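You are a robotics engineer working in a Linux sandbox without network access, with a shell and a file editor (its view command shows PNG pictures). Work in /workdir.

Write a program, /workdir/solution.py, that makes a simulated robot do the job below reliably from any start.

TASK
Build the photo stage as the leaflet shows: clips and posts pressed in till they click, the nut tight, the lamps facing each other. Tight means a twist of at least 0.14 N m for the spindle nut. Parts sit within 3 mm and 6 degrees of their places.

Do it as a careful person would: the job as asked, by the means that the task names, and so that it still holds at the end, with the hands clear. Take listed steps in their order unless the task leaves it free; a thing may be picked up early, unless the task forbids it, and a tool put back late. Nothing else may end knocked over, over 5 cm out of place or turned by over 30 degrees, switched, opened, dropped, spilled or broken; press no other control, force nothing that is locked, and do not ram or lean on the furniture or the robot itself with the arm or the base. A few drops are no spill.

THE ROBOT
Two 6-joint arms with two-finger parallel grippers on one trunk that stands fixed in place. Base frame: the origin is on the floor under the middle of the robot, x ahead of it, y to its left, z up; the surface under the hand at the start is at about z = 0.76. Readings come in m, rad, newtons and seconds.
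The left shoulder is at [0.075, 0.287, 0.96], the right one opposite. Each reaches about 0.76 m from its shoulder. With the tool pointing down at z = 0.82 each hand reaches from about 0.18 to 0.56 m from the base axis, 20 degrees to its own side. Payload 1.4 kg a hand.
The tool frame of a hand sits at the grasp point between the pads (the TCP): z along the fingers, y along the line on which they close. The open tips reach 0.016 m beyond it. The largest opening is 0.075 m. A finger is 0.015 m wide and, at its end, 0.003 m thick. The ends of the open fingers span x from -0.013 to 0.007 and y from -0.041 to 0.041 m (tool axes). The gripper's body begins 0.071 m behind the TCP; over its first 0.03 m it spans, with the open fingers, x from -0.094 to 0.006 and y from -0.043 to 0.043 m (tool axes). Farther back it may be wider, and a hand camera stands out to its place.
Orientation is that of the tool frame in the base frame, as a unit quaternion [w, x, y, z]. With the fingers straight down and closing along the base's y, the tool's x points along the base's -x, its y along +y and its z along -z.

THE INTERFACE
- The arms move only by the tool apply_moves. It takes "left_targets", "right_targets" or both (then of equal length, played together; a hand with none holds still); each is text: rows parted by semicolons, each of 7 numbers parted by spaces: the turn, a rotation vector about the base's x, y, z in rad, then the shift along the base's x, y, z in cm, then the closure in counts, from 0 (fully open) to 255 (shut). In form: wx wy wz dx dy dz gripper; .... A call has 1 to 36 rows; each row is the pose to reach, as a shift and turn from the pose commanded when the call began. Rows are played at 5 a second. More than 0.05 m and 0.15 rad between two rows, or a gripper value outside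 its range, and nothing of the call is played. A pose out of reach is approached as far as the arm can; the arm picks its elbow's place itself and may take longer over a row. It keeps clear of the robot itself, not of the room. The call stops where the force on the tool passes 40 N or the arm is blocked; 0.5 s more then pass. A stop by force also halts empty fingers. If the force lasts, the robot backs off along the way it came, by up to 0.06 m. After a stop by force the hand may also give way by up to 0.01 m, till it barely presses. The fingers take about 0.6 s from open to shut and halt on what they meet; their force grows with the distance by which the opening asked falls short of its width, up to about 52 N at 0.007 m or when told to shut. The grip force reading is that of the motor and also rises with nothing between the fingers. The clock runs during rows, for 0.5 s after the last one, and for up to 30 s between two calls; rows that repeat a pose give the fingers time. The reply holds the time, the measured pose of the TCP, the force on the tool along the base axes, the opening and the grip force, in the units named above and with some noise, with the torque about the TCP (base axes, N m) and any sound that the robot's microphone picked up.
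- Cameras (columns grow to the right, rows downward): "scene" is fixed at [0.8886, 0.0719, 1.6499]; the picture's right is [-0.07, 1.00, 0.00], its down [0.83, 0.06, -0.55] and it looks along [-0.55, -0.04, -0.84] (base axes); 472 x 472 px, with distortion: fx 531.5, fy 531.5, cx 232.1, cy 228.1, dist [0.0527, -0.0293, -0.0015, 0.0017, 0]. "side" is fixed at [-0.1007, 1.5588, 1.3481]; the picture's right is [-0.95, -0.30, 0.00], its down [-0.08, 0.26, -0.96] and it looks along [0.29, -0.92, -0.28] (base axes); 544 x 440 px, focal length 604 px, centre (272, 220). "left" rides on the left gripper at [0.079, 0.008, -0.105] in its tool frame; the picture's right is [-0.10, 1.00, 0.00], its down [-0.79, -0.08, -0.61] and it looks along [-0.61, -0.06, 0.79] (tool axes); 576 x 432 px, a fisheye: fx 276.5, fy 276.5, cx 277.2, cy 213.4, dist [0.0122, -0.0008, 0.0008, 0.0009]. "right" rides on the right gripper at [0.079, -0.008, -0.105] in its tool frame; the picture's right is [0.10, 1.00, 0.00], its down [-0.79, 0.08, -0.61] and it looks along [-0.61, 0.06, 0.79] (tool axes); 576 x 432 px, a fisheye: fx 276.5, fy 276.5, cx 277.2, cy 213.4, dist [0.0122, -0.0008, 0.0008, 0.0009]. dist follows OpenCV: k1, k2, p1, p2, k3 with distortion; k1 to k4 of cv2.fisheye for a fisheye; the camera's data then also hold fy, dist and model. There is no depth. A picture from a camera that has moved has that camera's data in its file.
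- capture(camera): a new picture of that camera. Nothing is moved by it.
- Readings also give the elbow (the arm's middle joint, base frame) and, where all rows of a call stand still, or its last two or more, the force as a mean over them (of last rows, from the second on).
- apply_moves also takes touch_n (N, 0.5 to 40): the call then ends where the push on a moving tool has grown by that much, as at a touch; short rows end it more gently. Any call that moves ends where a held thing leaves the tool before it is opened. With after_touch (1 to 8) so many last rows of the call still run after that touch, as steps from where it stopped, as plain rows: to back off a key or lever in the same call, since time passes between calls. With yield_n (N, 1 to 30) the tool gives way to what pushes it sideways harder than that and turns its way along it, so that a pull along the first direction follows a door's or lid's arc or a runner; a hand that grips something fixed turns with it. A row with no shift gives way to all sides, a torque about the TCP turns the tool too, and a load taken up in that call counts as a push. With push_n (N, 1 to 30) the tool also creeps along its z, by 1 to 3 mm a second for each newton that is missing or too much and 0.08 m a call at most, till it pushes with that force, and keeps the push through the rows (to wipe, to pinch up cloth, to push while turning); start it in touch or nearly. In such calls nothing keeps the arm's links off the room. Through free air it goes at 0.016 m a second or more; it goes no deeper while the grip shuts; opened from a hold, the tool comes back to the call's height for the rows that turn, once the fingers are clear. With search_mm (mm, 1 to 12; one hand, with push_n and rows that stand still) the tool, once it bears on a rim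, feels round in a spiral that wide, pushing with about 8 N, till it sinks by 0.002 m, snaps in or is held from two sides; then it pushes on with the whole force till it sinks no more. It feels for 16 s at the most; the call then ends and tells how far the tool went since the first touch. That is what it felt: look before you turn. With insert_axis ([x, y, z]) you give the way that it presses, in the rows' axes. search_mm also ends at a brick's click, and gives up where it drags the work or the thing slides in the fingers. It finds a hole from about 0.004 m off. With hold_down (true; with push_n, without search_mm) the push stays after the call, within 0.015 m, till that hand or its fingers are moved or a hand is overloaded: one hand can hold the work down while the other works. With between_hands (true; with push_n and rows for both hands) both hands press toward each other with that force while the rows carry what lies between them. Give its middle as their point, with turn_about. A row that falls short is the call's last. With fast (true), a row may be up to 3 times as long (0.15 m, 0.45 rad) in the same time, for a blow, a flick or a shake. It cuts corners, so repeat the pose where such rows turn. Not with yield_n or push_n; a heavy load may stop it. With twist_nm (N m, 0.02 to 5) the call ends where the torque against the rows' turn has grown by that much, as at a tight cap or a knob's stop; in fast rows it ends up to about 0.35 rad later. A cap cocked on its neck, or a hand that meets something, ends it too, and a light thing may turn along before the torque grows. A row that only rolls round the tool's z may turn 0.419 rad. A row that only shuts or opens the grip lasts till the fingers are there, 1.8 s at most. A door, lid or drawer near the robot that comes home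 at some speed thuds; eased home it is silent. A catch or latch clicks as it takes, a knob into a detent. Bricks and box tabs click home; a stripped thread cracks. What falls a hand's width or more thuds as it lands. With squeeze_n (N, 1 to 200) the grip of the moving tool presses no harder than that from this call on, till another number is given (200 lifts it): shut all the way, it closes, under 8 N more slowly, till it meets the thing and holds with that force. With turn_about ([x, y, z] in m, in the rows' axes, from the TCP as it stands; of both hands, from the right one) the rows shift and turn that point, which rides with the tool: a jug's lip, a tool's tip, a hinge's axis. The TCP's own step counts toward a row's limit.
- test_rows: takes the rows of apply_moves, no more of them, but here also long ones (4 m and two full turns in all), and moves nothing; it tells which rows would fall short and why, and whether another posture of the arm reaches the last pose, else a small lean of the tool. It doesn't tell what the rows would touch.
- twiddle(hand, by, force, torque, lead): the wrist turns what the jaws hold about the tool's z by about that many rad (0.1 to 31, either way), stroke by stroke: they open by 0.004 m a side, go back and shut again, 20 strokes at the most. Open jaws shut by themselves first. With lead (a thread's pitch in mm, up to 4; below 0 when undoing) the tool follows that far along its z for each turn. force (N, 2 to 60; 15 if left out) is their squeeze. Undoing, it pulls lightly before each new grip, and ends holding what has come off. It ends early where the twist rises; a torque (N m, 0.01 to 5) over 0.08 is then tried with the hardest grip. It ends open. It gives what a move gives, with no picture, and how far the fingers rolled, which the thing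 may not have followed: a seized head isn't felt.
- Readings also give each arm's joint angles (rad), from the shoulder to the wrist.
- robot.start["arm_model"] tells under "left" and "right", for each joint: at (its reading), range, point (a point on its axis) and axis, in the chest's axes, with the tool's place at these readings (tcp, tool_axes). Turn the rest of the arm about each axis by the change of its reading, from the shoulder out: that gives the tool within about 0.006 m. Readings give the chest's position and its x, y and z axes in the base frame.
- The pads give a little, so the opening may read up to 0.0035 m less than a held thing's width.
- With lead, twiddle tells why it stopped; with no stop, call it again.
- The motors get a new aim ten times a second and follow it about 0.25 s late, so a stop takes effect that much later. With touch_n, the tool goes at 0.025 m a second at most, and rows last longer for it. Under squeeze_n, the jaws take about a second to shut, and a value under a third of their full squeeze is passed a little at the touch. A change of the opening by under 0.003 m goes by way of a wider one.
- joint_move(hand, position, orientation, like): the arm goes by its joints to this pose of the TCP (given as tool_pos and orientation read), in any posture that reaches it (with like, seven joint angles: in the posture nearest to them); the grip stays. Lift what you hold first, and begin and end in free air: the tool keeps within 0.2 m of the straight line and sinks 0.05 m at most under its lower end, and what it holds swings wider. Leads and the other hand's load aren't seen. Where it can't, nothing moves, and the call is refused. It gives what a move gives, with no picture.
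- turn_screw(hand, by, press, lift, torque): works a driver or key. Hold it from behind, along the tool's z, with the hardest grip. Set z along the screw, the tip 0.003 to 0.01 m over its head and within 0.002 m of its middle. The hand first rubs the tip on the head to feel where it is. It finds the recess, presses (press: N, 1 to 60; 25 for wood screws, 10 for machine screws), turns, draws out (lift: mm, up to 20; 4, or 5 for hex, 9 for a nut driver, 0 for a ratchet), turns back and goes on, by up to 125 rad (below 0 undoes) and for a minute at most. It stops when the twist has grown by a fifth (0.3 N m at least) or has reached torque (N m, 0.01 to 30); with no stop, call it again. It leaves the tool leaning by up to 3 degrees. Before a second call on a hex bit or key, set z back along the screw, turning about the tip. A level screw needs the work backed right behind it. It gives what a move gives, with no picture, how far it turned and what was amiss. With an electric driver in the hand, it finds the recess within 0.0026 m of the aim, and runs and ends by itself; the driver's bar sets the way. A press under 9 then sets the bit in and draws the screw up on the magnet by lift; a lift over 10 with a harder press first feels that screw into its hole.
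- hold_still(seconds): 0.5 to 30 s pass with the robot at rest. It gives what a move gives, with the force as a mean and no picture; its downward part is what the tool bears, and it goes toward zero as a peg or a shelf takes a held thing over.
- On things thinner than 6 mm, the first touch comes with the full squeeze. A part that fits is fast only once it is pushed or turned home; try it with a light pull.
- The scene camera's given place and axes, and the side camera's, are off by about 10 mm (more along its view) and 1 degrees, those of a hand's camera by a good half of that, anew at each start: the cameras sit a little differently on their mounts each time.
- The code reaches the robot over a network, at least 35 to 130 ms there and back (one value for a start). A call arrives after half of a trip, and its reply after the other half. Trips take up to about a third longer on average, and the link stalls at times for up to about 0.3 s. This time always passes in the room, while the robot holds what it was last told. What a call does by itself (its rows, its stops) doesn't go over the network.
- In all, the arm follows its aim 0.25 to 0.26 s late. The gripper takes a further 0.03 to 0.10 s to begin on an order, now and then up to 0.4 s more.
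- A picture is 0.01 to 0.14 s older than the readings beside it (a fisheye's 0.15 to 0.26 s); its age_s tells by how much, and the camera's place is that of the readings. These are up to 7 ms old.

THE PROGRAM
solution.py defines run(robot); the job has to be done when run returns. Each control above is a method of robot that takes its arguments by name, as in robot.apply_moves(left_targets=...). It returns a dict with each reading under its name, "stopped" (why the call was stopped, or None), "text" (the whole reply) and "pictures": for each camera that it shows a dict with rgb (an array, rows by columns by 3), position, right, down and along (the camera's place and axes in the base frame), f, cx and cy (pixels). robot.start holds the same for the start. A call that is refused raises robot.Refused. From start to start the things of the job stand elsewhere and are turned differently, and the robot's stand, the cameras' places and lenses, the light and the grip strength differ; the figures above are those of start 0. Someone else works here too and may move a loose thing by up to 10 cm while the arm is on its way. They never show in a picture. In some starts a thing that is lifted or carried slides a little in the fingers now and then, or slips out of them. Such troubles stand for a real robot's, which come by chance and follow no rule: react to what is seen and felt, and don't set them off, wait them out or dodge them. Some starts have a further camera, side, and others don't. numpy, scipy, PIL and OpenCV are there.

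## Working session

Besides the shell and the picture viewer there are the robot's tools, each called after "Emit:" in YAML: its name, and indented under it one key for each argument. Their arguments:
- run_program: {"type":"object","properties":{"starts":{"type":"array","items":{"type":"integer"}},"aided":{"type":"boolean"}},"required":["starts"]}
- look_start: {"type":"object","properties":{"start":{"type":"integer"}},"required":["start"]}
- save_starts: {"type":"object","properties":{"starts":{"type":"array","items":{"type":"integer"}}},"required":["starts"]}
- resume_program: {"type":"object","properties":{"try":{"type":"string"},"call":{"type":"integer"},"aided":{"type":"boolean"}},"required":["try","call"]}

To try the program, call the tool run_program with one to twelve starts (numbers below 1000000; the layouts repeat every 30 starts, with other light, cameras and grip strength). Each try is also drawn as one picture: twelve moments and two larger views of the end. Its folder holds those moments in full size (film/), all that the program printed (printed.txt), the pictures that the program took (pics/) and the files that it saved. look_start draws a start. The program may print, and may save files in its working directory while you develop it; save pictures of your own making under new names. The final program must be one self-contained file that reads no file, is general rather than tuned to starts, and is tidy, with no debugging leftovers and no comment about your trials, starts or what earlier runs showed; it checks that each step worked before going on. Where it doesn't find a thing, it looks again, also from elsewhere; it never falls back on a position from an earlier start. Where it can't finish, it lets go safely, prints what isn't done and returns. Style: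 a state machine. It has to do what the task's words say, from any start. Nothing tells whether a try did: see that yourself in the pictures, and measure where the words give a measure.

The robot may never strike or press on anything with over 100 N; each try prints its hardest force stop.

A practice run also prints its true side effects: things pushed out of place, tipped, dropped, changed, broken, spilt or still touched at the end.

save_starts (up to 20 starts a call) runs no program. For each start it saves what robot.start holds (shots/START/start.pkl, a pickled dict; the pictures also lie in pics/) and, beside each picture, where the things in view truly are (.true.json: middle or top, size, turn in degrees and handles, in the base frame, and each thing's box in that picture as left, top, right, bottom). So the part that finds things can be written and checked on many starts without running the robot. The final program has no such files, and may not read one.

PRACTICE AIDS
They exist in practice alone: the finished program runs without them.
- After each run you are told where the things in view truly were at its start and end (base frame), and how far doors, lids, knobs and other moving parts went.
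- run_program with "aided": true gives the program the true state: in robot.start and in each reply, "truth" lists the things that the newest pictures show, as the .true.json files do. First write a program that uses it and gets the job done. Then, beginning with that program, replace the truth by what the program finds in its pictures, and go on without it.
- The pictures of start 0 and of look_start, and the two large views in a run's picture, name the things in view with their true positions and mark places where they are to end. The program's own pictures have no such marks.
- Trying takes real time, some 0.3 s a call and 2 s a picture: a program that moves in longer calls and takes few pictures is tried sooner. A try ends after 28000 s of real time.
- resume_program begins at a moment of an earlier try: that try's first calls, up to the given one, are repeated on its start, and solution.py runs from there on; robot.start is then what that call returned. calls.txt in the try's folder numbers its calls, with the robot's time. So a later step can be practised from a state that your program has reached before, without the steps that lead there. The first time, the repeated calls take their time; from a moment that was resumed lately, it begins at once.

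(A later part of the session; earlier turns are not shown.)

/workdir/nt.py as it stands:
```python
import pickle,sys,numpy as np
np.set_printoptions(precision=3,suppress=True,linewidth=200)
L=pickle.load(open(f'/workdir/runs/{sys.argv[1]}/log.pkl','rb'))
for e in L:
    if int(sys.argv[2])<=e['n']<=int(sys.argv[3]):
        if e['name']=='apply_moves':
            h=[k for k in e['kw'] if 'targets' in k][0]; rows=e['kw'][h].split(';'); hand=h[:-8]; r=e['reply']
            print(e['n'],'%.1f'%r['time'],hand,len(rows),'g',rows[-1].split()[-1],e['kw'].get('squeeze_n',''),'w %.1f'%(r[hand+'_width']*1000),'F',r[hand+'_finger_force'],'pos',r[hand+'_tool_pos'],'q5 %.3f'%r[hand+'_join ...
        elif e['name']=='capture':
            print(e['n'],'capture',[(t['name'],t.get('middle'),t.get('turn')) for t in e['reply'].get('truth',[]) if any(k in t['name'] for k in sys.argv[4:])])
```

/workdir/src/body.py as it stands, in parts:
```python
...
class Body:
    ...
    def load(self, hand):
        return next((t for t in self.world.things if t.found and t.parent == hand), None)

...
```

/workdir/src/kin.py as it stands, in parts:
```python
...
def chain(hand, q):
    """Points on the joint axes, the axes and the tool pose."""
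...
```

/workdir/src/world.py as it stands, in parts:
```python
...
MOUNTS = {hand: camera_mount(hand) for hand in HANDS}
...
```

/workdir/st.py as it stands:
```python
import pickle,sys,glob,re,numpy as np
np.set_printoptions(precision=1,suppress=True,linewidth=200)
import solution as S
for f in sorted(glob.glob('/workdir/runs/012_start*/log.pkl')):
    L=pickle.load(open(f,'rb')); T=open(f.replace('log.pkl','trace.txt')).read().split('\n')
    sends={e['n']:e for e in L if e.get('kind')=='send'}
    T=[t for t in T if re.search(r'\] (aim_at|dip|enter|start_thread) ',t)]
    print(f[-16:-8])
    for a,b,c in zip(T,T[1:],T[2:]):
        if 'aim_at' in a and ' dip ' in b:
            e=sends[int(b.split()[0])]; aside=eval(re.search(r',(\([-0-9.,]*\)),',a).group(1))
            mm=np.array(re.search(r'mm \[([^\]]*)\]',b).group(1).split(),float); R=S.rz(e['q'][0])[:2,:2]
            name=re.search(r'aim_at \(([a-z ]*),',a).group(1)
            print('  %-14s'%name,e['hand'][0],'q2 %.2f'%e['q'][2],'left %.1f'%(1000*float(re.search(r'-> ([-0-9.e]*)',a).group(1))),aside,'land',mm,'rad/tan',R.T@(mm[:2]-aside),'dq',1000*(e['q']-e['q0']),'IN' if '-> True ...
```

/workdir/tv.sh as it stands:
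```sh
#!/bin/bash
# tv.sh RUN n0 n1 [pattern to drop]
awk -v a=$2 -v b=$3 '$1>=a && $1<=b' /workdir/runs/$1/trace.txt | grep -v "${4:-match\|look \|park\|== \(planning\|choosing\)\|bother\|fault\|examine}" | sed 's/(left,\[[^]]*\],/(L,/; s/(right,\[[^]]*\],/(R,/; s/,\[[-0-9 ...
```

```bash
cd /workdir && mv nt.py calls.py; rm -rf __pycache__/nt*; ./py st.py | cut -c1-170
```

```text
2_start0
  bearing ring   l q2 1.62 left 0.2 (0, 0) land [-0.2 -0.7 36.9] rad/tan [ 0.2 -0.7] dq [-0.8 23.6  0.6 -1.7 -0.4  0.1] IN
  platter        l q2 1.05 left 0.4 (0, 0) land [-0.1  0.2 25.5] rad/tan [-0.2  0.1] dq [ 0.1 30.   2.7 -1.8 -0.9  0. ] IN
  spindle nut    l q2 0.95 left 0.1 (0, 0) land [ 0.7 -0.   8. ] rad/tan [0.6 0.3] dq [ 0.1 29.2  1.3 -2.2  2.1  3. ] IN
  plinth         l q2 1.10 left 0.2 (0, 0) land [-1.1  1.1 11.5] rad/tan [-1.5  0.3] dq [ 0.3 41.9  6.9 -1.1  0.3  0.1] IN
  left clip      l q2 0.92 left 0.4 (0, 0) land [-0.3 -0.2 10. ] rad/tan [-0.2 -0.3] dq [-0.5 24.5  1.6 -1.4  2.1  0.2] IN
  right clip     r q2 1.06 left 1.5 (0, 0) land [-0.7  1.3 10.9] rad/tan [0.2 1.5] dq [ 0.8 35.4 -2.8 -3.   1.1 -0. ] IN
  left post      r q2 0.84 left 0.2 (0, 0) land [-0.7  0.   9.8] rad/tan [-0.4  0.5] dq [ 0.8 36.6  2.3 -2.9 -0.6  3.9] IN
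  right post     r q2 0.97 left 2.0 (0, 0) land [-2.3  0.  12.4] rad/tan [-1.9  1.3] dq [ 1.8 42.3  4.4 -3.7  0.2 -0.2] no
  right post     r q2 0.93 left 0.6 (0, 0) land [ 1.2  1.6 12.8] rad/tan [1.9 0.6] dq [ 0.3 64.7 -1.6 -1.9  1.3 -1.8] no
  right post     r q2 0.99 left 0.4 (1.5, 0) land [ 1.3  0.6 12.4] rad/tan [0.2 0.6] dq [ 0.7 29.8  5.  -3.6  2.2  0.1] no
  right post     r q2 0.98 left 0.3 (-1.5, 0) land [-1.5  0.6 11.8] rad/tan [0.3 0.5] dq [ 0.9 39.9  2.2 -3.8  0.8 -0.1] IN
  left lamp      r q2 1.02 left 0.3 (0, 0) land [-0.8  0.9 11.6] rad/tan [0.1 1.2] dq [ 0.9 22.4  0.8 -2.4  1.4 -0. ] IN
  right lamp     l q2 1.15 left 0.3 (0, 0) land [-1.4  0.7 11.4] rad/tan [-1.5 -0.3] dq [-0.3 13.5  6.4 -0.3  0.9  1.7] IN
  orange filter  r q2 0.88 left 0.8 (0, 0) land [-0.8 -1.3 26.7] rad/tan [-1.5  0.1] dq [ 0.5 52.7  2.5 -1.3  2.7  5.2] IN
  blue filter    r q2 1.00 left 0.2 (0, 0) land [-1.5  0.5 27.4] rad/tan [-0.9  1.3] dq [ 1.4 49.9  5.6 -3.2  1.7  1.2] IN
  backdrop       l q2 0.91 left 0.2 (0, 0) land [-2.9  0.9 17.4] rad/tan [-3.   0.1] dq [ 0.8 23.9 12.4 -1.5 -0.1  5.1] no
  backdrop       l q2 0.98 left 2.9 (1.5, 0) land [ 3.5 -2.6 17.7] rad/tan [ 2.6 -2. ] dq [-0.4  3.3  0.5 -0.6  0.  -0.1] no
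  backdrop       l q2 0.95 left 0.5 (-1.5, 0) land [-0.8  0.5 15.3] rad/tan [0.5 0.7] dq [  0.3   3.2  15.1 -17.    1.9  -0. ] IN
2_start2
  bearing ring   l q2 1.34 left 0.2 (0, 0) land [-0.6  0.6 31.8] rad/tan [-0.8  0.3] dq [ 0.8 50.5  1.2 -2.4 -0.7  5.8] IN
  platter        l q2 1.32 left 0.2 (0, 0) land [-0.8  0.3 21.1] rad/tan [-0.9 -0. ] dq [ 0.  39.1 -0.2 -1.6 -0.1  6.5] IN
  spindle nut    l q2 1.46 left 0.3 (0, 0) land [0.4 0.6 7.4] rad/tan [0.  0.7] dq [ 0.5 31.2  0.4 -0.6  3.   1.9] IN
  plinth         l q2 1.52 left 0.1 (0, 0) land [-1.   0.9  8.4] rad/tan [-1.3  0.5] dq [-0.3 73.2 -1.7  3.6  2.   2. ] IN
  left clip      r q2 0.50 left 0.4 (0, 0) land [-1.4  0.9  9.9] rad/tan [-0.5  1.6] dq [ 1.2 61.3  4.1 -0.1  1.5  0.1] IN
  right clip     r q2 1.03 left 0.1 (0, 0) land [-0.5  0.7  9.8] rad/tan [0.1 0.9] dq [ 0.6 27.7  0.4 -1.5  1.9  0.1] IN
  left post      l q2 1.81 left 0.1 (0, 0) land [ 0.2  0.1 14. ] rad/tan [0.1 0.2] dq [ 0.5 45.5 -0.4  1.5 -0.  -0.8] no
  left post      l q2 1.81 left 0.2 (0, 0) land [-0.2  0.1 13. ] rad/tan [-0.2  0. ] dq [ 0.4 38.6 -0.2  1.6  0.2 -0.4] IN
  right post     r q2 0.99 left 0.3 (0, 0) land [-1.3 -0.  11.6] rad/tan [-0.9  0.9] dq [ 1.5 35.6  1.9 -0.5 -1.7 -0.1] IN
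  left lamp      l q2 1.73 left 0.4 (0, 0) land [-0.3  1.1 11. ] rad/tan [-0.6  1. ] dq [ 1.3 38.6  0.7  1.3 -0.2 -0. ] IN
  right lamp     r q2 1.31 left 0.6 (0, 0) land [-0.7  1.4 11.3] rad/tan [0.4 1.5] dq [ 1.7 34.8  0.9  0.   0.   0.1] IN
  orange filter  l q2 2.32 left 0.2 (0, 0) land [-0.4  0.7 29.1] rad/tan [-0.7  0.5] dq [-0.2 64.  -0.6  0.5  0.8 -1.9] IN
  blue filter    r q2 1.10 left 0.4 (0, 0) land [-1.1 -0.6 28.7] rad/tan [-1.2  0.4] dq [ 1.  49.3  1.6  0.  -0.5  0.2] IN
  backdrop       l q2 0.97 left 0.5 (0, 0) land [-0.8  1.5 14.5] rad/tan [-1.2  1.2] dq [ 0.  34.8 -2.3  3.8  2.   0.1] IN
_start22
  bearing ring   l q2 1.02 left 0.4 (0, 0) land [-0.7  0.7 34.1] rad/tan [-1.   0.2] dq [-0.1 29.4  2.2 -2.  -0.3  1.9] IN
  platter        l q2 0.95 left 0.1 (0, 0) land [-1.2  0.8 20.4] rad/tan [-1.4  0. ] dq [-0.1 28.3  4.7 -5.6 -0.2  1.8] IN
  spindle nut    l q2 1.21 left 0.1 (0, 0) land [ 0.4 -0.3  7.3] rad/tan [ 0.5 -0.1] dq [-0.  30.6  2.2 -3.6  0.2 -0.1] IN
  plinth         l q2 1.06 left 0.4 (0, 0) land [-0.5  0.7  9.8] rad/tan [-0.8  0.3] dq [ 0.5 48.6  2.9 -1.9  0.2  5.1] IN
  left clip      l q2 1.00 left 0.6 (0, 0) land [-0.4  0.2 10. ] rad/tan [-0.4  0.1] dq [-0.2  9.7 -0.2 -1.   0.1  0.1] IN
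  right clip     r q2 0.89 left 0.5 (0, 0) land [-0.8  0.8 10.7] rad/tan [-0.2  1.1] dq [ 1.2 20.9 -1.6  0.5 -0.4 -0. ] IN
  left post      r q2 0.87 left 0.4 (0, 0) land [-0.6  0.8 11.7] rad/tan [0.2 1. ] dq [ 0.7 24.5 -1.7  0.5  0.1  1.7] IN
  right post     r q2 1.44 left 0.3 (0, 0) land [-1.3  0.5 10.3] rad/tan [-0.8  1.1] dq [ 1.7 38.6  0.3  0.5 -0.1 -0. ] no
  right post     r q2 1.43 left 0.2 (0, 0) land [-1.2 -0.  10.6] rad/tan [-1.   0.7] dq [ 1.1 29.4 -0.7  1.2 -0.3  0.2] no
  right post     r q2 1.44 left 0.1 (1.5, 0) land [ 0.9  0.  11.3] rad/tan [-0.5  0.3] dq [ 0.5 38.5 -1.7  1.9  0.1  0.1] IN
  left lamp      l q2 1.26 left 0.1 (0, 0) land [-0.1  0.1 10.4] rad/tan [-0.1  0.1] dq [ 0.2 33.2  1.9 -2.2  0.2  0.1] IN
  right lamp     r q2 1.38 left 0.8 (0, 0) land [-0.1 -0.2 12.3] rad/tan [-0.2 -0.2] dq [ 0.4 23.  -1.6  1.3  2.   0.2] IN
  orange filter  r q2 0.73 left 0.3 (0, 0) land [-1.5  0.6 30.5] rad/tan [-0.3  1.6] dq [ 1.4 22.7  2.1 -1.7 -0.2  0.9] IN
  blue filter    r q2 1.10 left 0.1 (0, 0) land [-0.4  0.8 33.6] rad/tan [0.2 0.9] dq [ 1.3 36.4 -0.5  0.8 -0.9  0. ] IN
  backdrop       r q2 0.90 left 1.9 (0, 0) land [-2.2  0.7 17.2] rad/tan [-1.9  1.3] dq [ 0.5 17.1  0.1  2.   0.4  2. ] no
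  backdrop       r q2 0.92 left 0.5 (0, 0) land [ 0.   1.  16.5] rad/tan [0.3 1. ] dq [ 1.  35.4 -1.1  0.1  1.2  1.8] IN
2_start3
  bearing ring   l q2 1.01 left 0.4 (0, 0) land [ 0.   0.1 36.8] rad/tan [-0.   0.1] dq [ 0.2 36.8 -2.6  2.5 -2.   0. ] IN
  platter        l q2 0.92 left 0.3 (0, 0) land [-0.5  0.9 21.5] rad/tan [-1.   0.3] dq [ 0.2 28.2  0.4 -0.7  1.8  0. ] IN
  spindle nut    l q2 1.03 left 0.1 (0, 0) land [0.1 0.6 8. ] rad/tan [-0.3  0.5] dq [ 0.3 33.9 -0.2  2.5  3.3  2. ] IN
  plinth         l q2 1.09 left 0.4 (0, 0) land [-0.3  1.2  8.6] rad/tan [-1.1  0.6] dq [ 0.  54.4 -2.1  1.7  1.7  0.2] IN
  left clip      r q2 0.82 left 0.4 (0, 0) land [-0.9  0.2 10.3] rad/tan [-0.6  0.7] dq [ 0.2 31.   0.5  0.5  1.7  1.1] IN
  right clip     r q2 0.95 left 0.4 (0, 0) land [-0.3  0.   9.8] rad/tan [-0.3  0.1] dq [ 0.5 29.3  1.6 -0.1 -1.9 -0.2] IN
  left post      r q2 0.87 left 0.2 (0, 0) land [-0.7  0.6 11.7] rad/tan [-0.1  0.9] dq [ 1.2 31.3  0.1 -0.2  0.   2.2] IN
  right post     r q2 1.33 left 0.2 (0, 0) land [-0.5 -0.5 12.2] rad/tan [-0.7 -0.1] dq [ 0.7 47.7 -1.1  2.6 -2.   0.2] IN
  left lamp      l q2 1.18 left 0.3 (0, 0) land [-0.5  0.8  9.3] rad/tan [-0.8  0.5] dq [-0.  39.8 -2.2  2.5  2.8  0. ] IN
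  right lamp     r q2 1.20 left 0.5 (0, 0) land [-0.9 -0.1 10.6] rad/tan [-0.8  0.3] dq [ 0.7 35.5 -0.4  1.3 -0.4  0. ] IN
  orange filter  r q2 1.06 left 0.2 (0, 0) land [-1.1  0.6 31.6] rad/tan [-0.2  1.2] dq [ 1.3 31.9  0.4 -0.1 -0.1  1.8] IN
  blue filter    r q2 1.11 left 0.3 (0, 0) land [-1.  -0.1 26.4] rad/tan [-0.9  0.4] dq [ 1.7 54.6 -1.6  1.2 -2.   0. ] IN
  backdrop       l q2 0.85 left 0.2 (0, 0) land [-0.5  1.2 10.2] rad/tan [-0.8  1. ] dq [ 1.3 48.4 -4.8  3.5  1.5 -3.8] IN
2_start4
  bearing ring   l q2 1.05 left 0.3 (0, 0) land [-1.   0.3 30.4] rad/tan [-1.  -0.3] dq [-0.2 37.9  5.8 -8.3 -2.2 -1.3] IN
  platter        l q2 0.92 left 0.2 (0, 0) land [-1.   0.3 17.1] rad/tan [-1.  -0.3] dq [-0.2 42.2 -0.1 -7.1 -1.1 -0.2] IN
  spindle nut    l q2 1.01 left 0.4 (0, 0) land [-0.7 -0.5  8.2] rad/tan [-0.3 -0.8] dq [-1.  28.3  4.9 -1.5  0.4  0.1] IN
  plinth         r q2 1.05 left 0.2 (0, 0) land [-1.2  0.5  9.9] rad/tan [-0.7  1.1] dq [ 1.2 52.7 -0.4  1.1 -0.3 -0.1] IN
  left clip      l q2 1.05 left 0.2 (0, 0) land [-0.6  0.3  9.9] rad/tan [-0.7 -0. ] dq [-0.3 24.3  2.2 -0.1 -0.1  0. ] IN
  right clip     r q2 0.96 left 0.3 (0, 0) land [-0.7  0.8 10.7] rad/tan [-0.3  1. ] dq [ 0.9 25.2 -0.2  0.1 -0.5  0. ] IN
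  left post      r q2 0.97 left 0.3 (0, 0) land [-0.3  0.4 12.7] rad/tan [0.1 0.5] dq [ 1.4 31.8 -2.   1.1 -1.9 -0. ] IN
  right post     r q2 1.15 left 0.4 (0, 0) land [-0.7  0.7 11.5] rad/tan [-0.3  1. ] dq [ 1.2 40.3 -0.2 -0.3 -1.2  2.1] IN
  left lamp      r q2 0.97 left 0.5 (0, 0) land [-1.2 -0.  11.4] rad/tan [-1.   0.7] dq [ 1.3 38.6  2.4  0.2 -0.   1.7] IN
  right lamp     r q2 0.92 left 0.5 (0, 0) land [-0.2  0.1 11.2] rad/tan [-0.2  0.2] dq [ 0.8 35.3 -0.2  1.5  0.1  0.2] IN
  orange filter  r q2 0.98 left 1.5 (0, 0) land [-2.2 -1.5 29.7] rad/tan [-2.6  0.5] dq [ 0.7 36.9  0.2  2.2 -0.2  0.3] IN
  blue filter    r q2 1.10 left 0.5 (0, 0) land [-0.8  0.4 31.5] rad/tan [-0.6  0.7] dq [ 1.1 50.6 -2.1  1.9  0.2 -0.3] IN
  backdrop       l q2 1.00 left 0.2 (0, 0) land [ 0.   0.1 16.4] rad/tan [-0.   0.1] dq [-0.1 31.2  3.2 -2.9  1.7  1.5] IN
2_start5
  bearing ring   l q2 0.98 left 0.4 (0, 0) land [-1.2  1.4 30.3] rad/tan [-1.8  0.4] dq [ 0.2 45.  -0.9  1.5 -0.  -0.2] IN
  platter        l q2 1.03 left 0.4 (0, 0) land [-0.6  0.6 24.8] rad/tan [-0.8  0.1] dq [-0.4 31.6 -1.7  1.9 -0.4 -0.1] IN
  spindle nut    l q2 1.07 left 0.4 (0, 0) land [ 0.5 -0.5  7. ] rad/tan [ 0.7 -0.1] dq [-0.4 37.8 -0.3 -3.4 -1.   0.1] IN
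  plinth         l q2 1.01 left 0.5 (0, 0) land [-1.   0.8  8.5] rad/tan [-1.3  0.1] dq [-0.  73.9 -1.6  2.9 -1.6  0.9] IN
  left clip      l q2 1.21 left 0.6 (0, 0) land [0.1 0.2 9.9] rad/tan [0.  0.2] dq [-0.1 36.8 -0.7  1.4  0.   0.7] IN
  right clip     r q2 1.00 left 1.0 (0, 0) land [-1.2  2.1 10.5] rad/tan [0.1 2.4] dq [ 1.1 30.7  2.5 -2.4  1.5  0. ] no
  right clip     r q2 0.99 left 0.4 (0, 0) land [-0.7  1.1 10.3] rad/tan [-0.   1.3] dq [ 0.2 37.   4.  -3.5  3.  -0.1] no
  right clip     r q2 0.99 left 0.5 (1.5, 0) land [ 1.2  1.4 10.5] rad/tan [0.5 1.3] dq [ 1.3 19.1  1.1 -1.9  1.8 -0.2] no
  right clip     r q2 0.99 left 0.4 (-1.5, 0) land [-2.3  1.3 10.2] rad/tan [0.  1.5] dq [ 1.1 29.3  4.9 -3.4  2.   0.1] no
  right clip     r q2 0.99 left 0.3 (0, 1.5) land [-0.9  2.3 10.3] rad/tan [-0.3  1.2] dq [ 1.2 30.2  3.4 -3.1  1.1 -0.1] no
  right clip     r q2 1.05 left 0.4 (0, -1.5) land [-0.6 -0.1 10.3] rad/tan [0.2 1.5] dq [ 1.3 26.3  4.3 -3.8  1.6  0.2] IN
  left post      r q2 0.70 left 1.4 (0, 0) land [-2.8 -0.8 11.7] rad/tan [-2.2  1.9] dq [ 1.3 40.8  3.4 -0.1  0.9 -1.9] no
  left post      r q2 0.61 left 0.6 (0, 0) land [-2.4  1.7 13.9] rad/tan [0.1 2.9] dq [ 1.7 77.5 -8.4  7.5  1.9  0. ] no
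  left post      r q2 0.33 left 1.4 (1.5, 0) land [-0.7  1.4 13.6] rad/tan [-0.1  2.6] dq [ 1.7 69.9  1.3 -3.3  3.4  0.2] no
  left post      r q2 0.33 left 1.3 (0, -1.5) land [-1.9  1.1 13.8] rad/tan [1.1 3. ] dq [  1.9 100.2   3.1  -7.1   2.5  -1.1] no
  left post      r q2 0.79 left 0.3 (0, 0) land [-0.7  1.8 13.7] rad/tan [1.1 1.6] dq [ 1.3 25.1 -1.8 -0.4  0.1 -0.1] no
  left post      r q2 0.79 left 0.1 (2, 2) land [ 1.1  3.1 13.5] rad/tan [0.4 1.4] dq [ 1.2 27.5 -0.6  0.2 -0.2 -0.1] no
  left post      r q2 0.76 left 0.2 (-2, -2) land [-3.3 -0.5 13.3] rad/tan [0.5 1.9] dq [ 1.6 39.6  2.1 -1.5  0.8 -0.2] no
  left post      r q2 0.81 left 0.2 (2, -2) land [ 0.5 -0.6 13.4] rad/tan [0.3 2. ] dq [ 1.2 21.5  2.2 -1.9  2.7 -0.2] IN
  right post     r q2 1.52 left 0.4 (0, 0) land [-0.5  0.9 12.3] rad/tan [0.1 1. ] dq [ 1.1 36.1  2.8 -4.6  1.7  2. ] IN
  left lamp      r q2 0.87 left 1.8 (0, 0) land [-2.3 -1.1 12.4] rad/tan [-2.   1.5] dq [ 1.6 42.2  4.1  0.1  2.   1.1] IN
  right lamp     r q2 1.34 left 0.5 (0, 0) land [-0.8  0.8 11.9] rad/tan [-0.   1.1] dq [ 0.5 36.7  4.4 -3.4  1.5  1.9] no
  right lamp     r q2 1.34 left 0.4 (0, 0) land [-1.4 -0.5  9.3] rad/tan [-1.4  0.6] dq [ 1.2 38.9  3.7 -0.7 -0.3  5.1] IN
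  orange filter  r q2 0.83 left 0.1 (-1.5, 0) land [-3.5  1.9 32.6] rad/tan [0.9 2.6] dq [  1.7  88.7 -17.4  13.6   3.7  -2.1] IN
  blue filter    r q2 1.19 left 0.4 (0, 0) land [-1.2  1.1 29.9] rad/tan [-0.2  1.6] dq [ 1.1 42.2  3.2 -2.   2.1 -0. ] IN
  backdrop       l q2 0.96 left 0.6 (0, 0) land [-0.8  0.4 15.9] rad/tan [-0.9  0.1] dq [-0.1 35.   0.2  0.1 -0.1 -0. ] IN
```

```bash
cd /workdir && ./tv.sh 012_start2 596 660 | cut -c1-220; python - <<'E'
import pickle,numpy as np
for run,ns in(('012_start2',(603,604,605,606,607,616,617,618)),('012_start4',(440,441,442,443,444,453,454,455))):
  L=pickle.load(open(f'/workdir/runs/{run}/log.pkl','rb'))
  for e in L:
    if e['name'] in('apply_moves','joint_move') and e['n'] in ns: print(e['n'],e['name'],{k:v for k,v in e['reply'].items() if k.startswith('right') and any(w in k for w in ('joint an','pos','reach'))})
    if e.get('kind')=='send' and e['n'] in ns: print('   aim',e['aim'].round(3))
E
./tv.sh 012_start4 434 470 | cut -c1-220
```

```text
597 1253 == verifying left lamp 
599 1253 [599] mistaken (view#599,lamp) -> False 
599 1253 == finishing left lamp 
599 1253 [599] plan ([ 0.3985 -0.0008 0.8483],right lamp,None) -> Plan(Opt(right 0.01 w46 z[-0.0841 0.1109 -0.9903] at [ 0.2567 -0.1914 0.7656]), seat, Opt(right 0.01 w46
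599 1253 == taking right lamp 
602 1262 [602] mistaken (view#602,lamp) -> False 
604 1266 STOP None ['right hand out of reach, approached as far as the arm can']
607 1268 STOP None ['right hand out of reach, approached as far as the arm can']
610 1270 STOP None ['right hand out of reach, approached as far as the arm can']
613 1273 STOP None ['right hand out of reach, approached as far as the arm can']
616 1275 STOP None ['right hand out of reach, approached as far as the arm can']
618 1276 [603] reach (right) -> 0.008857 | [-0.2 -0.3 37.4] mm [-142.4 -190. -82.6] 
619 1278 [599] grip (lamp,Opt(right 0.01 w46 z[-0.0841 0.1109 -0.9903] at [ 0.2567 -0.1914 0.7656])) RAISED Trouble('the right hand did not get the lamp')
619 1278 TROUBLE the right hand did not get the lamp
619 1278 == retreating right lamp 
622 1282 [622] plan ([ 0.3985 -0.0008 0.8483],right lamp,None) -> Plan(Opt(right 0.08 w46 z[-0.1395 0.1915 -0.9715] at [ 0.2561 -0.1908 0.7656]), seat, Opt(right 0.03 w46
622 1282 == taking right lamp 
626 1285 [626] mistaken (view#626,lamp) -> False 
628 1289 [627] reach (right) -> 0.001289 | [-0.1 -0.1 37.5] mm [-142.3 -189.6 -82.5] strain [ 0. 0. 0. -0.02 0. 0. ]
630 1292 [628] close_on (lamp,right,Grasp) -> True width 45.5 of 46.0
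630 1292 [622] grip (lamp,Opt(right 0.08 w46 z[-0.1395 0.1915 -0.9715] at [ 0.2561 -0.1908 0.7656])) -> True 
631 1294 [631] plan ([ 0.3985 -0.0008 0.8483],right lamp,Grasp) -> Plan(Opt(right 0.00 w46 z[-0.1449 0.1941 -0.9702] at [ 0.2552 -0.1933 0.8073]), seat, Opt(right 0.03 w4
631 1294 == seating right lamp 
636 1307 [636] mistaken (view#636,lamp) -> False 
636 1307 [634] sight (right lamp,(right)) -> None | [-0.8 -0.8 1. ] mm [ 3.3 1.2 34.4]
639 1320 [637] watch (left,right lamp) -> True 
644 1327 [639] aim_at (right lamp,(0,0),0.001) -> 0.0003938 | [ 0.7 -1.5 -0.1] mm [ 2.2 1.8 23.3]
646 1327 [646] mistaken (view#646,lamp) -> False 
648 1329 [648] mistaken (view#648,lamp) -> False 
648 1329 [644] sight (right lamp,(right,left)) -> None | [ 2. -2. -0.2] mm [ 2.4 0.5 24.9]
603 apply_moves {'right_tool_pos': [0.2592, -0.1904, 0.8362], 'right_joint angles': [0.585, -0.014, 0.0, 2.428, 0.738, 1.422, -1.689]}
   aim [ 0.58  -0.033  2.44   0.755  0.159  1.705]
604 apply_moves {'right_tool_pos': [0.2575, -0.1894, 0.8004], 'right_joint angles': [0.592, 0.091, 0.0, 2.501, 0.557, 1.421, -1.674], 'right hand out of reach, approached as far as the arm can': "row 6 (row 6: the arm would meet the robot's body; short by 0.005 m and 0.0 rad)"}
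605 joint_move {'right_tool_pos': [0.2582, -0.1894, 0.8005], 'right_joint angles': [0.59, 0.089, 0.0, 2.501, 0.555, 1.422, -1.676]}
606 joint_move {'right_tool_pos': [0.2582, -0.1895, 0.8005], 'right_joint angles': [0.59, 0.089, 0.0, 2.501, 0.555, 1.422, -1.676]}
   aim [0.592 0.091 2.501 0.557 0.15  1.674]
607 apply_moves {'right_tool_pos': [0.2581, -0.1895, 0.8003], 'right_joint angles': [0.59, 0.091, 0.0, 2.503, 0.555, 1.422, -1.676], 'right hand out of reach, approached as far as the arm can': "row 1 (row 1: the arm would meet the robot's body; short by 0.003 m and 0.0 rad)"}
616 apply_moves {'right_tool_pos': [0.2579, -0.1892, 0.8001], 'right_joint angles': [0.592, 0.091, 0.0, 2.503, 0.553, 1.422, -1.674], 'right hand out of reach, approached as far as the arm can': "row 1 (row 1: the arm would meet the robot's body; short by 0.005 m and 0.0 rad)"}
617 joint_move {'right_tool_pos': [0.2581, -0.1895, 0.8003], 'right_joint angles': [0.592, 0.091, 0.0, 2.503, 0.555, 1.422, -1.676]}
618 joint_move {'right_tool_pos': [0.2581, -0.1895, 0.8003], 'right_joint angles': [0.592, 0.091, 0.0, 2.503, 0.555, 1.422, -1.676]}
   aim [0.592 0.091 2.503 0.553 0.149 1.674]
440 apply_moves {'right_tool_pos': [0.2658, 0.0776, 0.8354], 'right_joint angles': [1.086, 0.661, 0.0, 1.504, 0.958, 1.349, -1.73]}
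   aim [1.092 0.681 1.491 0.942 0.236 1.745]
441 apply_moves {'right_tool_pos': [0.2623, 0.076, 0.7998], 'right_joint angles': [1.094, 0.71, 0.0, 1.574, 0.843, 1.36, -1.719], 'right hand out of reach, approached as far as the arm can': "row 6 (row 6: the arm would meet the robot's body; short by 0.009 m and 0.0 rad)"}
442 joint_move {'right_tool_pos': [0.2626, 0.076, 0.8002], 'right_joint angles': [1.094, 0.709, 0.0, 1.574, 0.843, 1.36, -1.719]}
443 joint_move {'right_tool_pos': [0.2628, 0.0759, 0.8002], 'right_joint angles': [1.094, 0.709, 0.0, 1.574, 0.843, 1.36, -1.719]}
   aim [1.095 0.71  1.574 0.843 0.211 1.719]
444 apply_moves {'right_tool_pos': [0.2621, 0.0758, 0.798], 'right_joint angles': [1.096, 0.71, 0.0, 1.581, 0.833, 1.361, -1.719], 'right hand out of reach, approached as far as the arm can': "row 2 (row 2: the arm would meet the robot's body; short by 0.006 m and 0.0 rad)"}
453 apply_moves {'right_tool_pos': [0.262, 0.0757, 0.7925], 'right_joint angles': [1.098, 0.717, 0.0, 1.593, 0.81, 1.363, -1.717], 'right hand out of reach, approached as far as the arm can': "row 1 (row 1: the arm would meet the robot's body; short by 0.005 m and 0.017 rad)"}
454 joint_move {'right_tool_pos': [0.2623, 0.0757, 0.7928], 'right_joint angles': [1.096, 0.717, 0.0, 1.593, 0.812, 1.361, -1.719]}
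455 joint_move {'right_tool_pos': [0.2623, 0.0757, 0.7928], 'right_joint angles': [1.096, 0.717, 0.0, 1.593, 0.812, 1.361, -1.719]}
   aim [1.097 0.717 1.593 0.81  0.208 1.717]
434 889 == finishing spindle nut 
434 889 [434] plan ([ 0.4904 -0.0088 0.8031],plinth,None) -> Plan(Opt(right 0.02 w54 z[-0.1688 0.12 -0.9783] at [0.2603 0.0813 0.7632]), seat, Opt(right 0.06 w54 z[ 0.340
434 889 == taking plinth 
441 914 STOP None ['right hand out of reach, approached as far as the arm can']
444 918 STOP None ['right hand out of reach, approached as far as the arm can']
447 920 STOP None ['right hand out of reach, approached as far as the arm can']
450 922 STOP None ['right hand out of reach, approached as far as the arm can']
453 925 STOP None ['right hand out of reach, approached as far as the arm can']
455 926 [440] reach (right) -> 0.003703 | [ 0.3 -9.9 -0. ] mm [-231.7 90.5 -40.6] 
457 929 [455] close_on (plinth,right,Grasp) -> True width 53.0 of 54.0
457 929 [434] grip (plinth,Opt(right 0.02 w54 z[-0.1688 0.12 -0.9783] at [0.2603 0.0813 0.7632])) -> True 
458 931 [458] plan ([ 0.4909 -0.0089 0.8032],plinth,Grasp) -> Plan(Opt(right 0.00 w54 z[-0.1622 0.1157 -0.98 ] at [0.2599 0.0803 0.8054]), seat, Opt(right 0.06 w54 z[ 0.3
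458 931 == seating plinth 
462 941 [460] sight (plinth,(right)) -> None | [ 1.4 -0.3 -0. ] mm [ 3.5 4.9 44.6]
464 952 [463] watch (left,plinth) -> True 
465 953 [464] aim_at (plinth,(0,0),0.001) -> 0.001051 | [ 1.4 -1.7 -0. ] mm [ 3.6 2.8 32.8]
469 955 [465] sight (plinth,(right,left)) -> None | [ 1.6 -2.8 -0. ] mm [ 1.7 2.8 34.6]
```

```bash
cd /workdir && cat src/room.py; grep -n "def hand_balls" -A28 src/parts.py; cat > q3.py <<'E'
import numpy as np, solution as S
np.set_printoptions(precision=3,suppress=True,linewidth=200)
for q in ([0.592,0.091,2.501,0.557,0.15,1.674],[1.095,0.71,1.574,0.843,0.211,1.719],[1.097,0.717,1.593,0.81,0.208,1.717]):
    q=np.array(q)*[1,1,1,1,1,1]; P,ax,T=S.chain('right',q)
    print('tcp',T[:3,3],'x',T[:3,0],'y',T[:3,1],'cam',(T@S.MOUNTS['right'])[:3,3],'wrist',P[3],P[4],'elbow',P[2])
E
./py q3.py
```

```text
# ---------------------------------------------------------------- keeping clear

STAND = [box('black', (-90, 158), (-450, 450), (790, 860))] + [Disc('black', 48, 860, 1000, (60, y)) for y in (-300, 300)]
RAISE = np.array([0, -1.0, 0, 1.0, 0, 0])


@functools.lru_cache(None)
def hand_balls(hand, width):
    """Balls (x, y, z, radius) that fill a hand, in its tool frame; the width is in mm."""
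    balls = []
    for z in (16, 12, 8, 3, -3, -10, -18, -27, -37, -48, -60, -70):
        back, thick = max(-6 - (16 - z) * 0.885, -80), np.interp(z, (-70, -44, -14, 16), (27, 21, 8.5, 2.8))
        for x in np.linspace(back, 6.3, int((6.3 - back) / (6 + (16 - z) / 11)) + 1):
            balls += [(x, s * (width / 2 + y), z, 0) for s in (-1, 1) for y in (0, thick)]
    balls += [(x, y, -81, 12.5) for x in np.linspace(-85, -3, 6) for y in np.linspace(-37, 37, 6)]
    balls += [(-44, 0, z, 35) for z in (-110, -138, -166)] + [(x, 0, -116, 10) for x in range(-5, 75, 15)]
    balls.append((86, 8 * SIDE[hand], -114, 22))
    return np.array(balls) / 1000


def moved(T, balls):
    return np.c_[apply(T, balls[:, :3]), balls[:, 3]]


def balls_gap(A, B):
    return (cdist(A[:, :3], B[:, :3]) - A[:, 3:] - B[:, 3]).min()


def arms_gap(A, B):
    """The gap between the balls of two arms; the robot keeps a wide berth round its long links, the last ten balls."""
    gaps = cdist(A[:, :3], B[:, :3]) - A[:, 3:] - B[:, 3]
    return min(gaps.min(), min(gaps[-10:].min(), gaps[:, -10:].min()) - 0.04)


def arm_balls(hand, q):
    """Balls along the wrist and the forearm, then five along the upper arm."""
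    P, axes, _ = chain(hand, q)
    links = [[P[4] + 0.04 * axes[4], (P[3] + P[4]) / 2], np.linspace(P[3], P[2], 6)[:-1], np.linspace(P[2], P[1], 6)[:-1]]
    return np.c_[np.concatenate(links), np.full(12, 0.036)]


class Room:
    """What one hand has to keep clear of, as things stand now; "but" leaves things out."""

    def __init__(self, world, hand, but=(), other=True):
        self.world, self.hand = world, hand
        bodies = [(STAND, np.eye(4))]
        bodies += [(t.solids, world.pose(t)) for t in world.things if t.found and t.parent != hand and t not in but]
        self.solids = [(s, inv(T)) for solids, T in bodies for s in solids if s.thick]
        self.middles = np.array([apply(inv(T), s.middle) for s, T in self.solids])
        self.sizes = np.array([s.size for s, _ in self.solids])
        self.load = [np.pad(apply(t.T, t.kind.skin), ((0, 0), (0, 1))) for t in world.things
                     if t.found and t.parent == hand and t not in but]
        self.other = None
        if other:
            mate = world.arms[OTHER[hand]]
            self.other = self.balls(mate.hand, mate.q, world.tool(mate.hand), mate.width)

    def balls(self, hand, q, T, width, load=()):
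        return np.concatenate([moved(T, b) for b in [hand_balls(hand, round(width * 1000))] + list(load)]
                              + [arm_balls(hand, q)])

    def clearance(self, q, width, T=None, far=0.03):
        """The least gap between the hand with its load and anything else, up to far."""
        T = self.world.rough_tool(self.hand, q) if T is None else T
        balls = self.balls(self.hand, q, T, width, self.load)
        P, r = balls[:-5, :3], balls[:-5, 3]
        least = min(far, (P[:, 2] - r).min() - TABLE, balls_gap(balls[:-12], balls[-5:]))
        near = cdist(self.middles, P) - r - self.sizes[:, None] < least
        for i in np.flatnonzero(near.any(1)):
            solid, into = self.solids[i]
            least = min(least, (solid.depth(apply(into, P[near[i]])) - r[near[i]]).min())
        if self.other is not None and balls_gap(balls[::-3], self.other[::-3]) < 0.12 + far:
            least = min(least, arms_gap(balls, self.other) - 0.003)
        return least

    def passable(self, a, b, width, margin):
        n = int(np.abs((b - a) * [0.6, 0.6, 0.5, 0.3, 0.25, 0.15]).sum() / 0.02) + 2
        order = sorted(range(1, n), key=lambda i: -(i & -i))
        return all(self.clearance(a + (b - a) * i / n, width) >= margin for i in order)

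    def route(self, a, b, width):
        """Corners of a free way between two sets of joint angles, or None."""
        margin = min(0.02, 0.8 * self.clearance(a, width), 0.8 * self.clearance(b, width))
        margin = margin if margin > 0 else 1.3 * margin - 0.001

        def free(p, q):
            return leeway(q) > -0.03 and self.clearance(q, width) >= margin and self.passable(p, q, width, margin)

        if free(a, b):
            return [a, b]
        trees = [[[q]] + [[q, q + i * RAISE] for i in (0.15, 0.35, 0.6) if free(q, q + i * RAISE)] for q in (a, b)]
        for first, last in sorted(itertools.product(*trees), key=lambda ends: ends[1][-1][3] + ends[0][-1][3]):
            if free(first[-1], last[-1]):
                return first + last[::-1]
        rng = np.random.default_rng(0)
        for i in range(500):
            tree, others = trees[i % 2], trees[1 - i % 2]
            branch = tree[rng.integers(len(tree))]
            q = branch[-1] + rng.choice([0.1, 0.2, 0.4]) * (rng.normal(0, 1, 6) + 0.4 * RAISE)
            if leeway(q) > 0.03 and free(branch[-1], q):
                tree.append(branch + [q])
                other = min(others, key=lambda way: np.abs(way[-1] - q)[:5].sum())
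                if free(q, other[-1]):
                    way = (tree[-1] + other[::-1])[::1 - 2 * (i % 2)]
                    for k in range(len(way) - 2, 0, -1):
                        if free(way[k - 1], way[k + 1]):
                            del way[k]
                    return way
        return None


def viewpoints(world, hand, target, near, far, rng, count, leans=(-0.5, 0.7), aside=0.2):
    """Joint angles and tool poses from which a hand's camera has a point in the free part of its picture."""
    out = np.arctan2(*(target - shoulder(hand))[1::-1])
    for _ in range(count):
        R = tool_pose((0, 0, 0), out + rng.uniform(-1.8, 1.8), rng.uniform(*leans))[:3, :3] @ rx(rng.uniform(-0.4, 0.4))
        ray = R @ unit([-rng.uniform(0.12, 0.36), rng.uniform(-aside, aside), 1])
        T = pose(R, target - ray * rng.uniform(near, far) - R @ MOUNTS[hand][:3, 3])
        q = world.joints_for(hand, T, False)
        if leeway(q) > 0.08:
            yield q, T
tcp [ 0.258 -0.189  0.8  ] x [ 0.633 -0.759 -0.149] y [-0.769 -0.64  -0.008] cam [ 0.323 -0.257  0.892] wrist [ 0.245 -0.175  1.045] [ 0.245 -0.176  0.971] elbow [ 0.097 -0.275  1.223]
tcp [0.262 0.076 0.8  ] x [ 0.929 -0.309 -0.205] y [-0.324 -0.945 -0.045] cam [0.357 0.047 0.886] wrist [0.251 0.07  1.045] [0.251 0.071 0.971] elbow [ 0.148 -0.129  1.16 ]
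tcp [0.262 0.076 0.793] x [ 0.93  -0.308 -0.201] y [-0.324 -0.945 -0.051] cam [0.356 0.047 0.88 ] wrist [0.249 0.069 1.038] [0.25  0.071 0.964] elbow [ 0.148 -0.128  1.159]
```

```bash
cd /workdir && grep "found nut\|found ring\|found lamp" runs/012_start{2,3,5}/trace.txt | cut -c1-130; W=210 ./tv.sh 012_start22 815 1010 "match\|look \|park\|== \(planning\|choosing\)\|bother\|mistaken"
```

```text
runs/012_start2/trace.txt:74 163   found ring 0.75 [0.4784 0.3317 0.7701] z [0. 0. 1.] x [ 1.     -0.0005 -0.    ]
runs/012_start2/trace.txt:74 163   found nut 1.12 [ 0.3267 -0.0054  0.7714] z [-0. -0.  1.] x [ 0.9895 -0.1443  0.    ]
runs/012_start2/trace.txt:74 163   found lamp 0.75 [ 0.2567 -0.1914  0.7836] z [ 0. -0.  1.] x [-0.6042  0.7969  0.    ]
runs/012_start2/trace.txt:74 163   found lamp 0.69 [0.3173 0.1672 0.7833] z [0. 0. 1.] x [-0.7336  0.6796  0.    ]
runs/012_start2/trace.txt:167 370   found nut 1.05 [0.2878 0.0547 0.7714] z [ 0. -0.  1.] x [ 1.     -0.0062 -0.    ]
runs/012_start3/trace.txt:77 170   found ring 0.76 [0.635  0.1671 0.765 ] z [0. 0. 1.] x [ 1.     -0.0036 -0.    ]
runs/012_start3/trace.txt:77 170   found nut 1.08 [ 0.2583 -0.0926  0.766 ] z [ 0. -0.  1.] x [ 0.9993 -0.0361 -0.    ]
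runs/012_start3/trace.txt:77 170   found lamp 0.75 [ 0.4796 -0.398   0.778 ] z [0. 0. 1.] x [ 0.5521  0.8338 -0.    ]
runs/012_start3/trace.txt:77 170   found lamp 0.73 [ 0.3018 -0.1879  0.7838] z [0. 0. 1.] x [ 0.3291  0.9443 -0.    ]
runs/012_start3/trace.txt:92 223   found ring 0.64 [0.64   0.1086 0.765 ] z [ 0. -0.  1.] x [ 1.     -0.0054 -0.    ]
runs/012_start5/trace.txt:75 167   found ring 0.75 [0.4334 0.2091 0.7705] z [ 0. -0.  1.] x [ 0.9999  0.0112 -0.    ]
runs/012_start5/trace.txt:75 167   found nut 1.25 [0.2614 0.1558 0.7717] z [ 0. -0.  1.] x [ 1.     -0.0094 -0.    ]
runs/012_start5/trace.txt:75 167   found lamp 0.69 [0.2862 0.0144 0.7837] z [0. 0. 1.] x [-0.6057  0.7957 -0.    ]
runs/012_start5/trace.txt:75 167   found lamp 0.48 [0.639  0.4867 0.7836] z [-0.173  -0.2622  0.9494] x [0.6036 0.7334 0.3126]
runs/012_start5/trace.txt:993 1928     found lamp 0.79 [ 0.2188 -0.2471  0.7837] z [ 0.015  -0.0076  0.9999] x [ 0.9961 -0.0874 -0
823 1672 [818] reach (left) -> 0.003878 | [ 2.9 2.8 -89.1] mm [-60.7 274.5 -28.5] 
825 1675 [823] close_on (backdrop,left,Grasp) -> True width 2.1 of 3.0
825 1675 [813] grip (backdrop,Opt(left 1.50 w3 z[ 0.9835 0.0176 -0.1801] at [0.5319 0.3509 0.7666])) -> True 
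826 1678 [826] plan ([0.5949 0.0775 0.7941],backdrop,Grasp) -> Plan(Opt(left 0.00 w3 z[ 0.9816 0.0165 -0.1904] at [0.5312 0.3526 0.8065]), seat, Opt(left 1.59 w3 z[-0.0071 -0.9833 -0.1819] at [0.5949 0.0775 0.7
826 1678 == seating backdrop 
832 1692 [829] sight (backdrop,(left)) -> None | [-0.2 -3. 0.3] mm [ 9.4 1.1 45.8]
834 1696 [833] watch (right,backdrop) -> True 
852 1722 [834] aim_at (backdrop,(0,0),0.001) -> 0.00152 | [-0.8 -0.4 0.3] mm [-1.1 0.2 18.5]
856 1725 [852] sight (backdrop,(left,right)) -> None | [10.2 -1.2 0.6] mm [ 1.6 22. 14.6]
856 1725 [826] insert (backdrop) RAISED Trouble('out of reach of the left hand')
856 1725 TROUBLE out of reach of the left hand
856 1725 == retreating backdrop 
856 1725 [856] plan ([0.5943 0.0771 0.7941],backdrop,Grasp) -> Plan(Opt(left 0.00 w3 z[-0.0012 -0.9848 -0.1735] at [0.5959 0.0991 0.8087]), air, Opt(right 1.43 w3 z[-0.0092 0.9822 -0.1876] at [0.4252 0.0131 1.0
856 1725 == handing_over backdrop 
864 1754 [863] reach (right) -> 0.001664 | [ -2.6 -42.2 8.3] mm [-170.2 -68.4 215.7] strain [0.25 0. 0. 0. 0. 0. ]
868 1758 [866] reach (R,0.0015) -> 0.001251 | [ -2.9 -42.3 8.2] mm [-171.1 -69.1 216. ] strain [ 0.11 0. 0. 0. 0. -0.01]
870 1761 [868] close_on (backdrop,right,Grasp) -> True width 2.2 of 3.0
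872 1765 [856] hand_over (backdrop,Opt(right 1.43 w3 z[-0.0092 0.9822 -0.1876] at [0.4252 0.0131 1.0133])) -> None 
872 1765 [872] plan ([0.5944 0.0769 0.7941],backdrop,Grasp) -> Plan(Opt(right 0.00 w3 z[ 0.0182 0.9748 -0.2224] at [0.4237 0.0081 1.0073]), seat, Opt(right 0.82 w3 z[ 0.0085 0.9844 -0.1757] at [0.5944 0.0769 0.
872 1765 == seating backdrop 
877 1776 [874] sight (backdrop,(right)) -> None | [ 7.1 -0.4 -0.7] mm [ 0.7 27.7 39.8]
879 1785 [878] watch (left,backdrop) -> True 
888 1797 [879] aim_at (backdrop,(0,0),0.001) -> 0.001185 | [-0.1 -1.3 0.1] mm [ 2.1 1.8 30.8]
892 1800 [888] sight (backdrop,(right,left)) -> None | [-5.7 -2.4 0.5] mm [ 3.7 -15.3 33.1]
912 1830 [892] aim_at (backdrop,(0,0),0.0004) -> 0.001921 | [-0.5 -0.9 -0.1] mm [ 0.3 1.3 26.5]
913 1832 [912] dip (right,0.0143) -> True | [-0.8 -0.1 -0.1] mm [-2.2 0.7 17.2] 
914 1835 [913] push (R,2,0.003,1.5,12) -> True | [-0.4 -0.8 0.3] mm [-0.9 2.7 16.9] strain [0. 0.81 0.17 0. 0. 0. ]
915 1838 [914] push (R,4,0.003,3,12) -> True | [ 0.6 -1.6 0.8] mm [ 0.7 4.8 15.6] strain [ 0. 1.81 0.2 0.32 -0.29 0. ]
915 1838 [913] enter (backdrop) -> False | [ 0.6 -1.6 0.8] mm [ 0.7 4.8 15.6]
917 1842 [916] dip (right,-0.01537) -> True | [ 1.1 -3.1 0.9] mm [ 3.9 5.2 31. ] 
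921 1848 [917] aim_at (backdrop,(0,0),0.001) -> 0.0001799 | [-0.2 -2. -0.3] mm [ 2.9 1.1 30.9]
926 1851 [921] sight (backdrop,(right,left)) -> None | [-0.3 -1.5 -0.4] mm [ 2. 0.9 31.2]
943 1877 [926] aim_at (backdrop,(0,0),0.0004) -> 0.0005454 | [ 0.4 -2.5 0.1] mm [ 4.6 1.5 36.1]
944 1880 [943] dip (right,0.0239) -> True | [-0.1 -0.9 0.2] mm [ 0. 1. 16.5] 
945 1882 [944] push (R,2,0.003,1.5,12) -> True | [-1. -0.2 -0.6] mm [ 0.4 -1.4 1.3] 
945 1882 [944] enter (backdrop) -> True | [-1. -0.2 -0.6] mm [ 0.4 -1.4 1.3]
946 1884 [945] push (R,2,0.003329,0,6) -> True | [-0.8 -0.7 -0.5] mm [ 1.3 -1.6 0.3] strain [0. 1.11 0. 0. 0. 0. ]
946 1884 [945] slide_home (backdrop) -> True | [-0.8 -0.7 -0.5] mm [ 1.3 -1.6 0.3]
951 1888 [947] sight (backdrop,(right,left)) -> None | [-0.3 -0.6 -0.7] mm [ 1.8 -1.9 -0.2]
955 1894 [951] reach (R,0.0008) -> 0.0005207 | [ 0.3 -0.4 -0.1] mm [1.2 0.9 0.7] 
960 1897 [956] sight (backdrop,(right,left)) -> None | [-0.6 -0.6 -0.6] mm [ 2. 0.2 -0.5]
963 1901 [960] reach (R,0.0008) -> 0.0007845 | [-0. -0.5 -0.3] mm [1.7 0.1 0.7] strain [0. 0. 0. 0.02 0.02 0. ]
968 1905 [964] sight (backdrop,(right,left)) -> None | [-0.1 -0.3 -0.5] mm [ 2.2 -0.3 0. ]
973 1912 [968] reach (R,0.0008) -> 0.001459 | [ 0.1 -0.8 -0.5] mm [ 2.4 -0.3 1.8] strain [0.27 0. 0. 0. 0. 0. ]
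978 1915 [974] sight (backdrop,(right,left)) -> None | [ 0. -0.8 -0.8] mm [ 2.4 -0.4 0.5]
982 1921 [978] reach (R,0.0008) -> 0.000643 | [ 0. -0.8 -0.4] mm [ 1.8 -0. 1.2] strain [0. 0. 0. 0. 0.03 0. ]
982 1921 [946] centre (backdrop,(right,left)) -> None 
982 1921 [872] insert (backdrop) -> None | [ 0. -0.8 -0.4] mm [ 1.8 -0. 1.2]
985 1926 == verifying backdrop 
987 1927 [985] examine (backdrop,map) -> True 
987 1927 [987] fault (backdrop) -> None 
987 1927 [987] fault (backdrop) -> None 
987 1927 == finishing backdrop 
987 1927 == checking None 
996 1955 [996] examine (plinth,(view#992,view#996)) -> True 
996 1955 [996] fault (plinth) -> None 
996 1955 [996] examine (left lamp,(view#992,view#996)) -> True 
996 1955 [996] fault (left lamp) -> None 
996 1955 [996] examine (right lamp,(view#992,view#996)) -> True 
996 1955 [996] fault (right lamp) -> None 
996 1955 [996] examine (orange filter,(view#992,view#996)) -> True 
996 1955 [996] fault (orange filter) -> None 
996 1955 [996] examine (blue filter,(view#992,view#996)) -> False 
996 1955 [996] examine (backdrop,(view#992,view#996)) -> True 
996 1955 [996] fault (backdrop) -> None 
996 1955 == verifying blue filter 
996 1955 [996] examine (blue filter,map) -> False 
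1002 1972 [1002] examine (blue filter,(view#999,view#1002)) -> True 
1002 1972 [1002] fault (blue filter) -> None 
1002 1972 == finishing blue filter 
1002 1972 [1002] fault (right lamp) -> None 
1002 1972 == checking None 
1002 1972 == leaving None 
```

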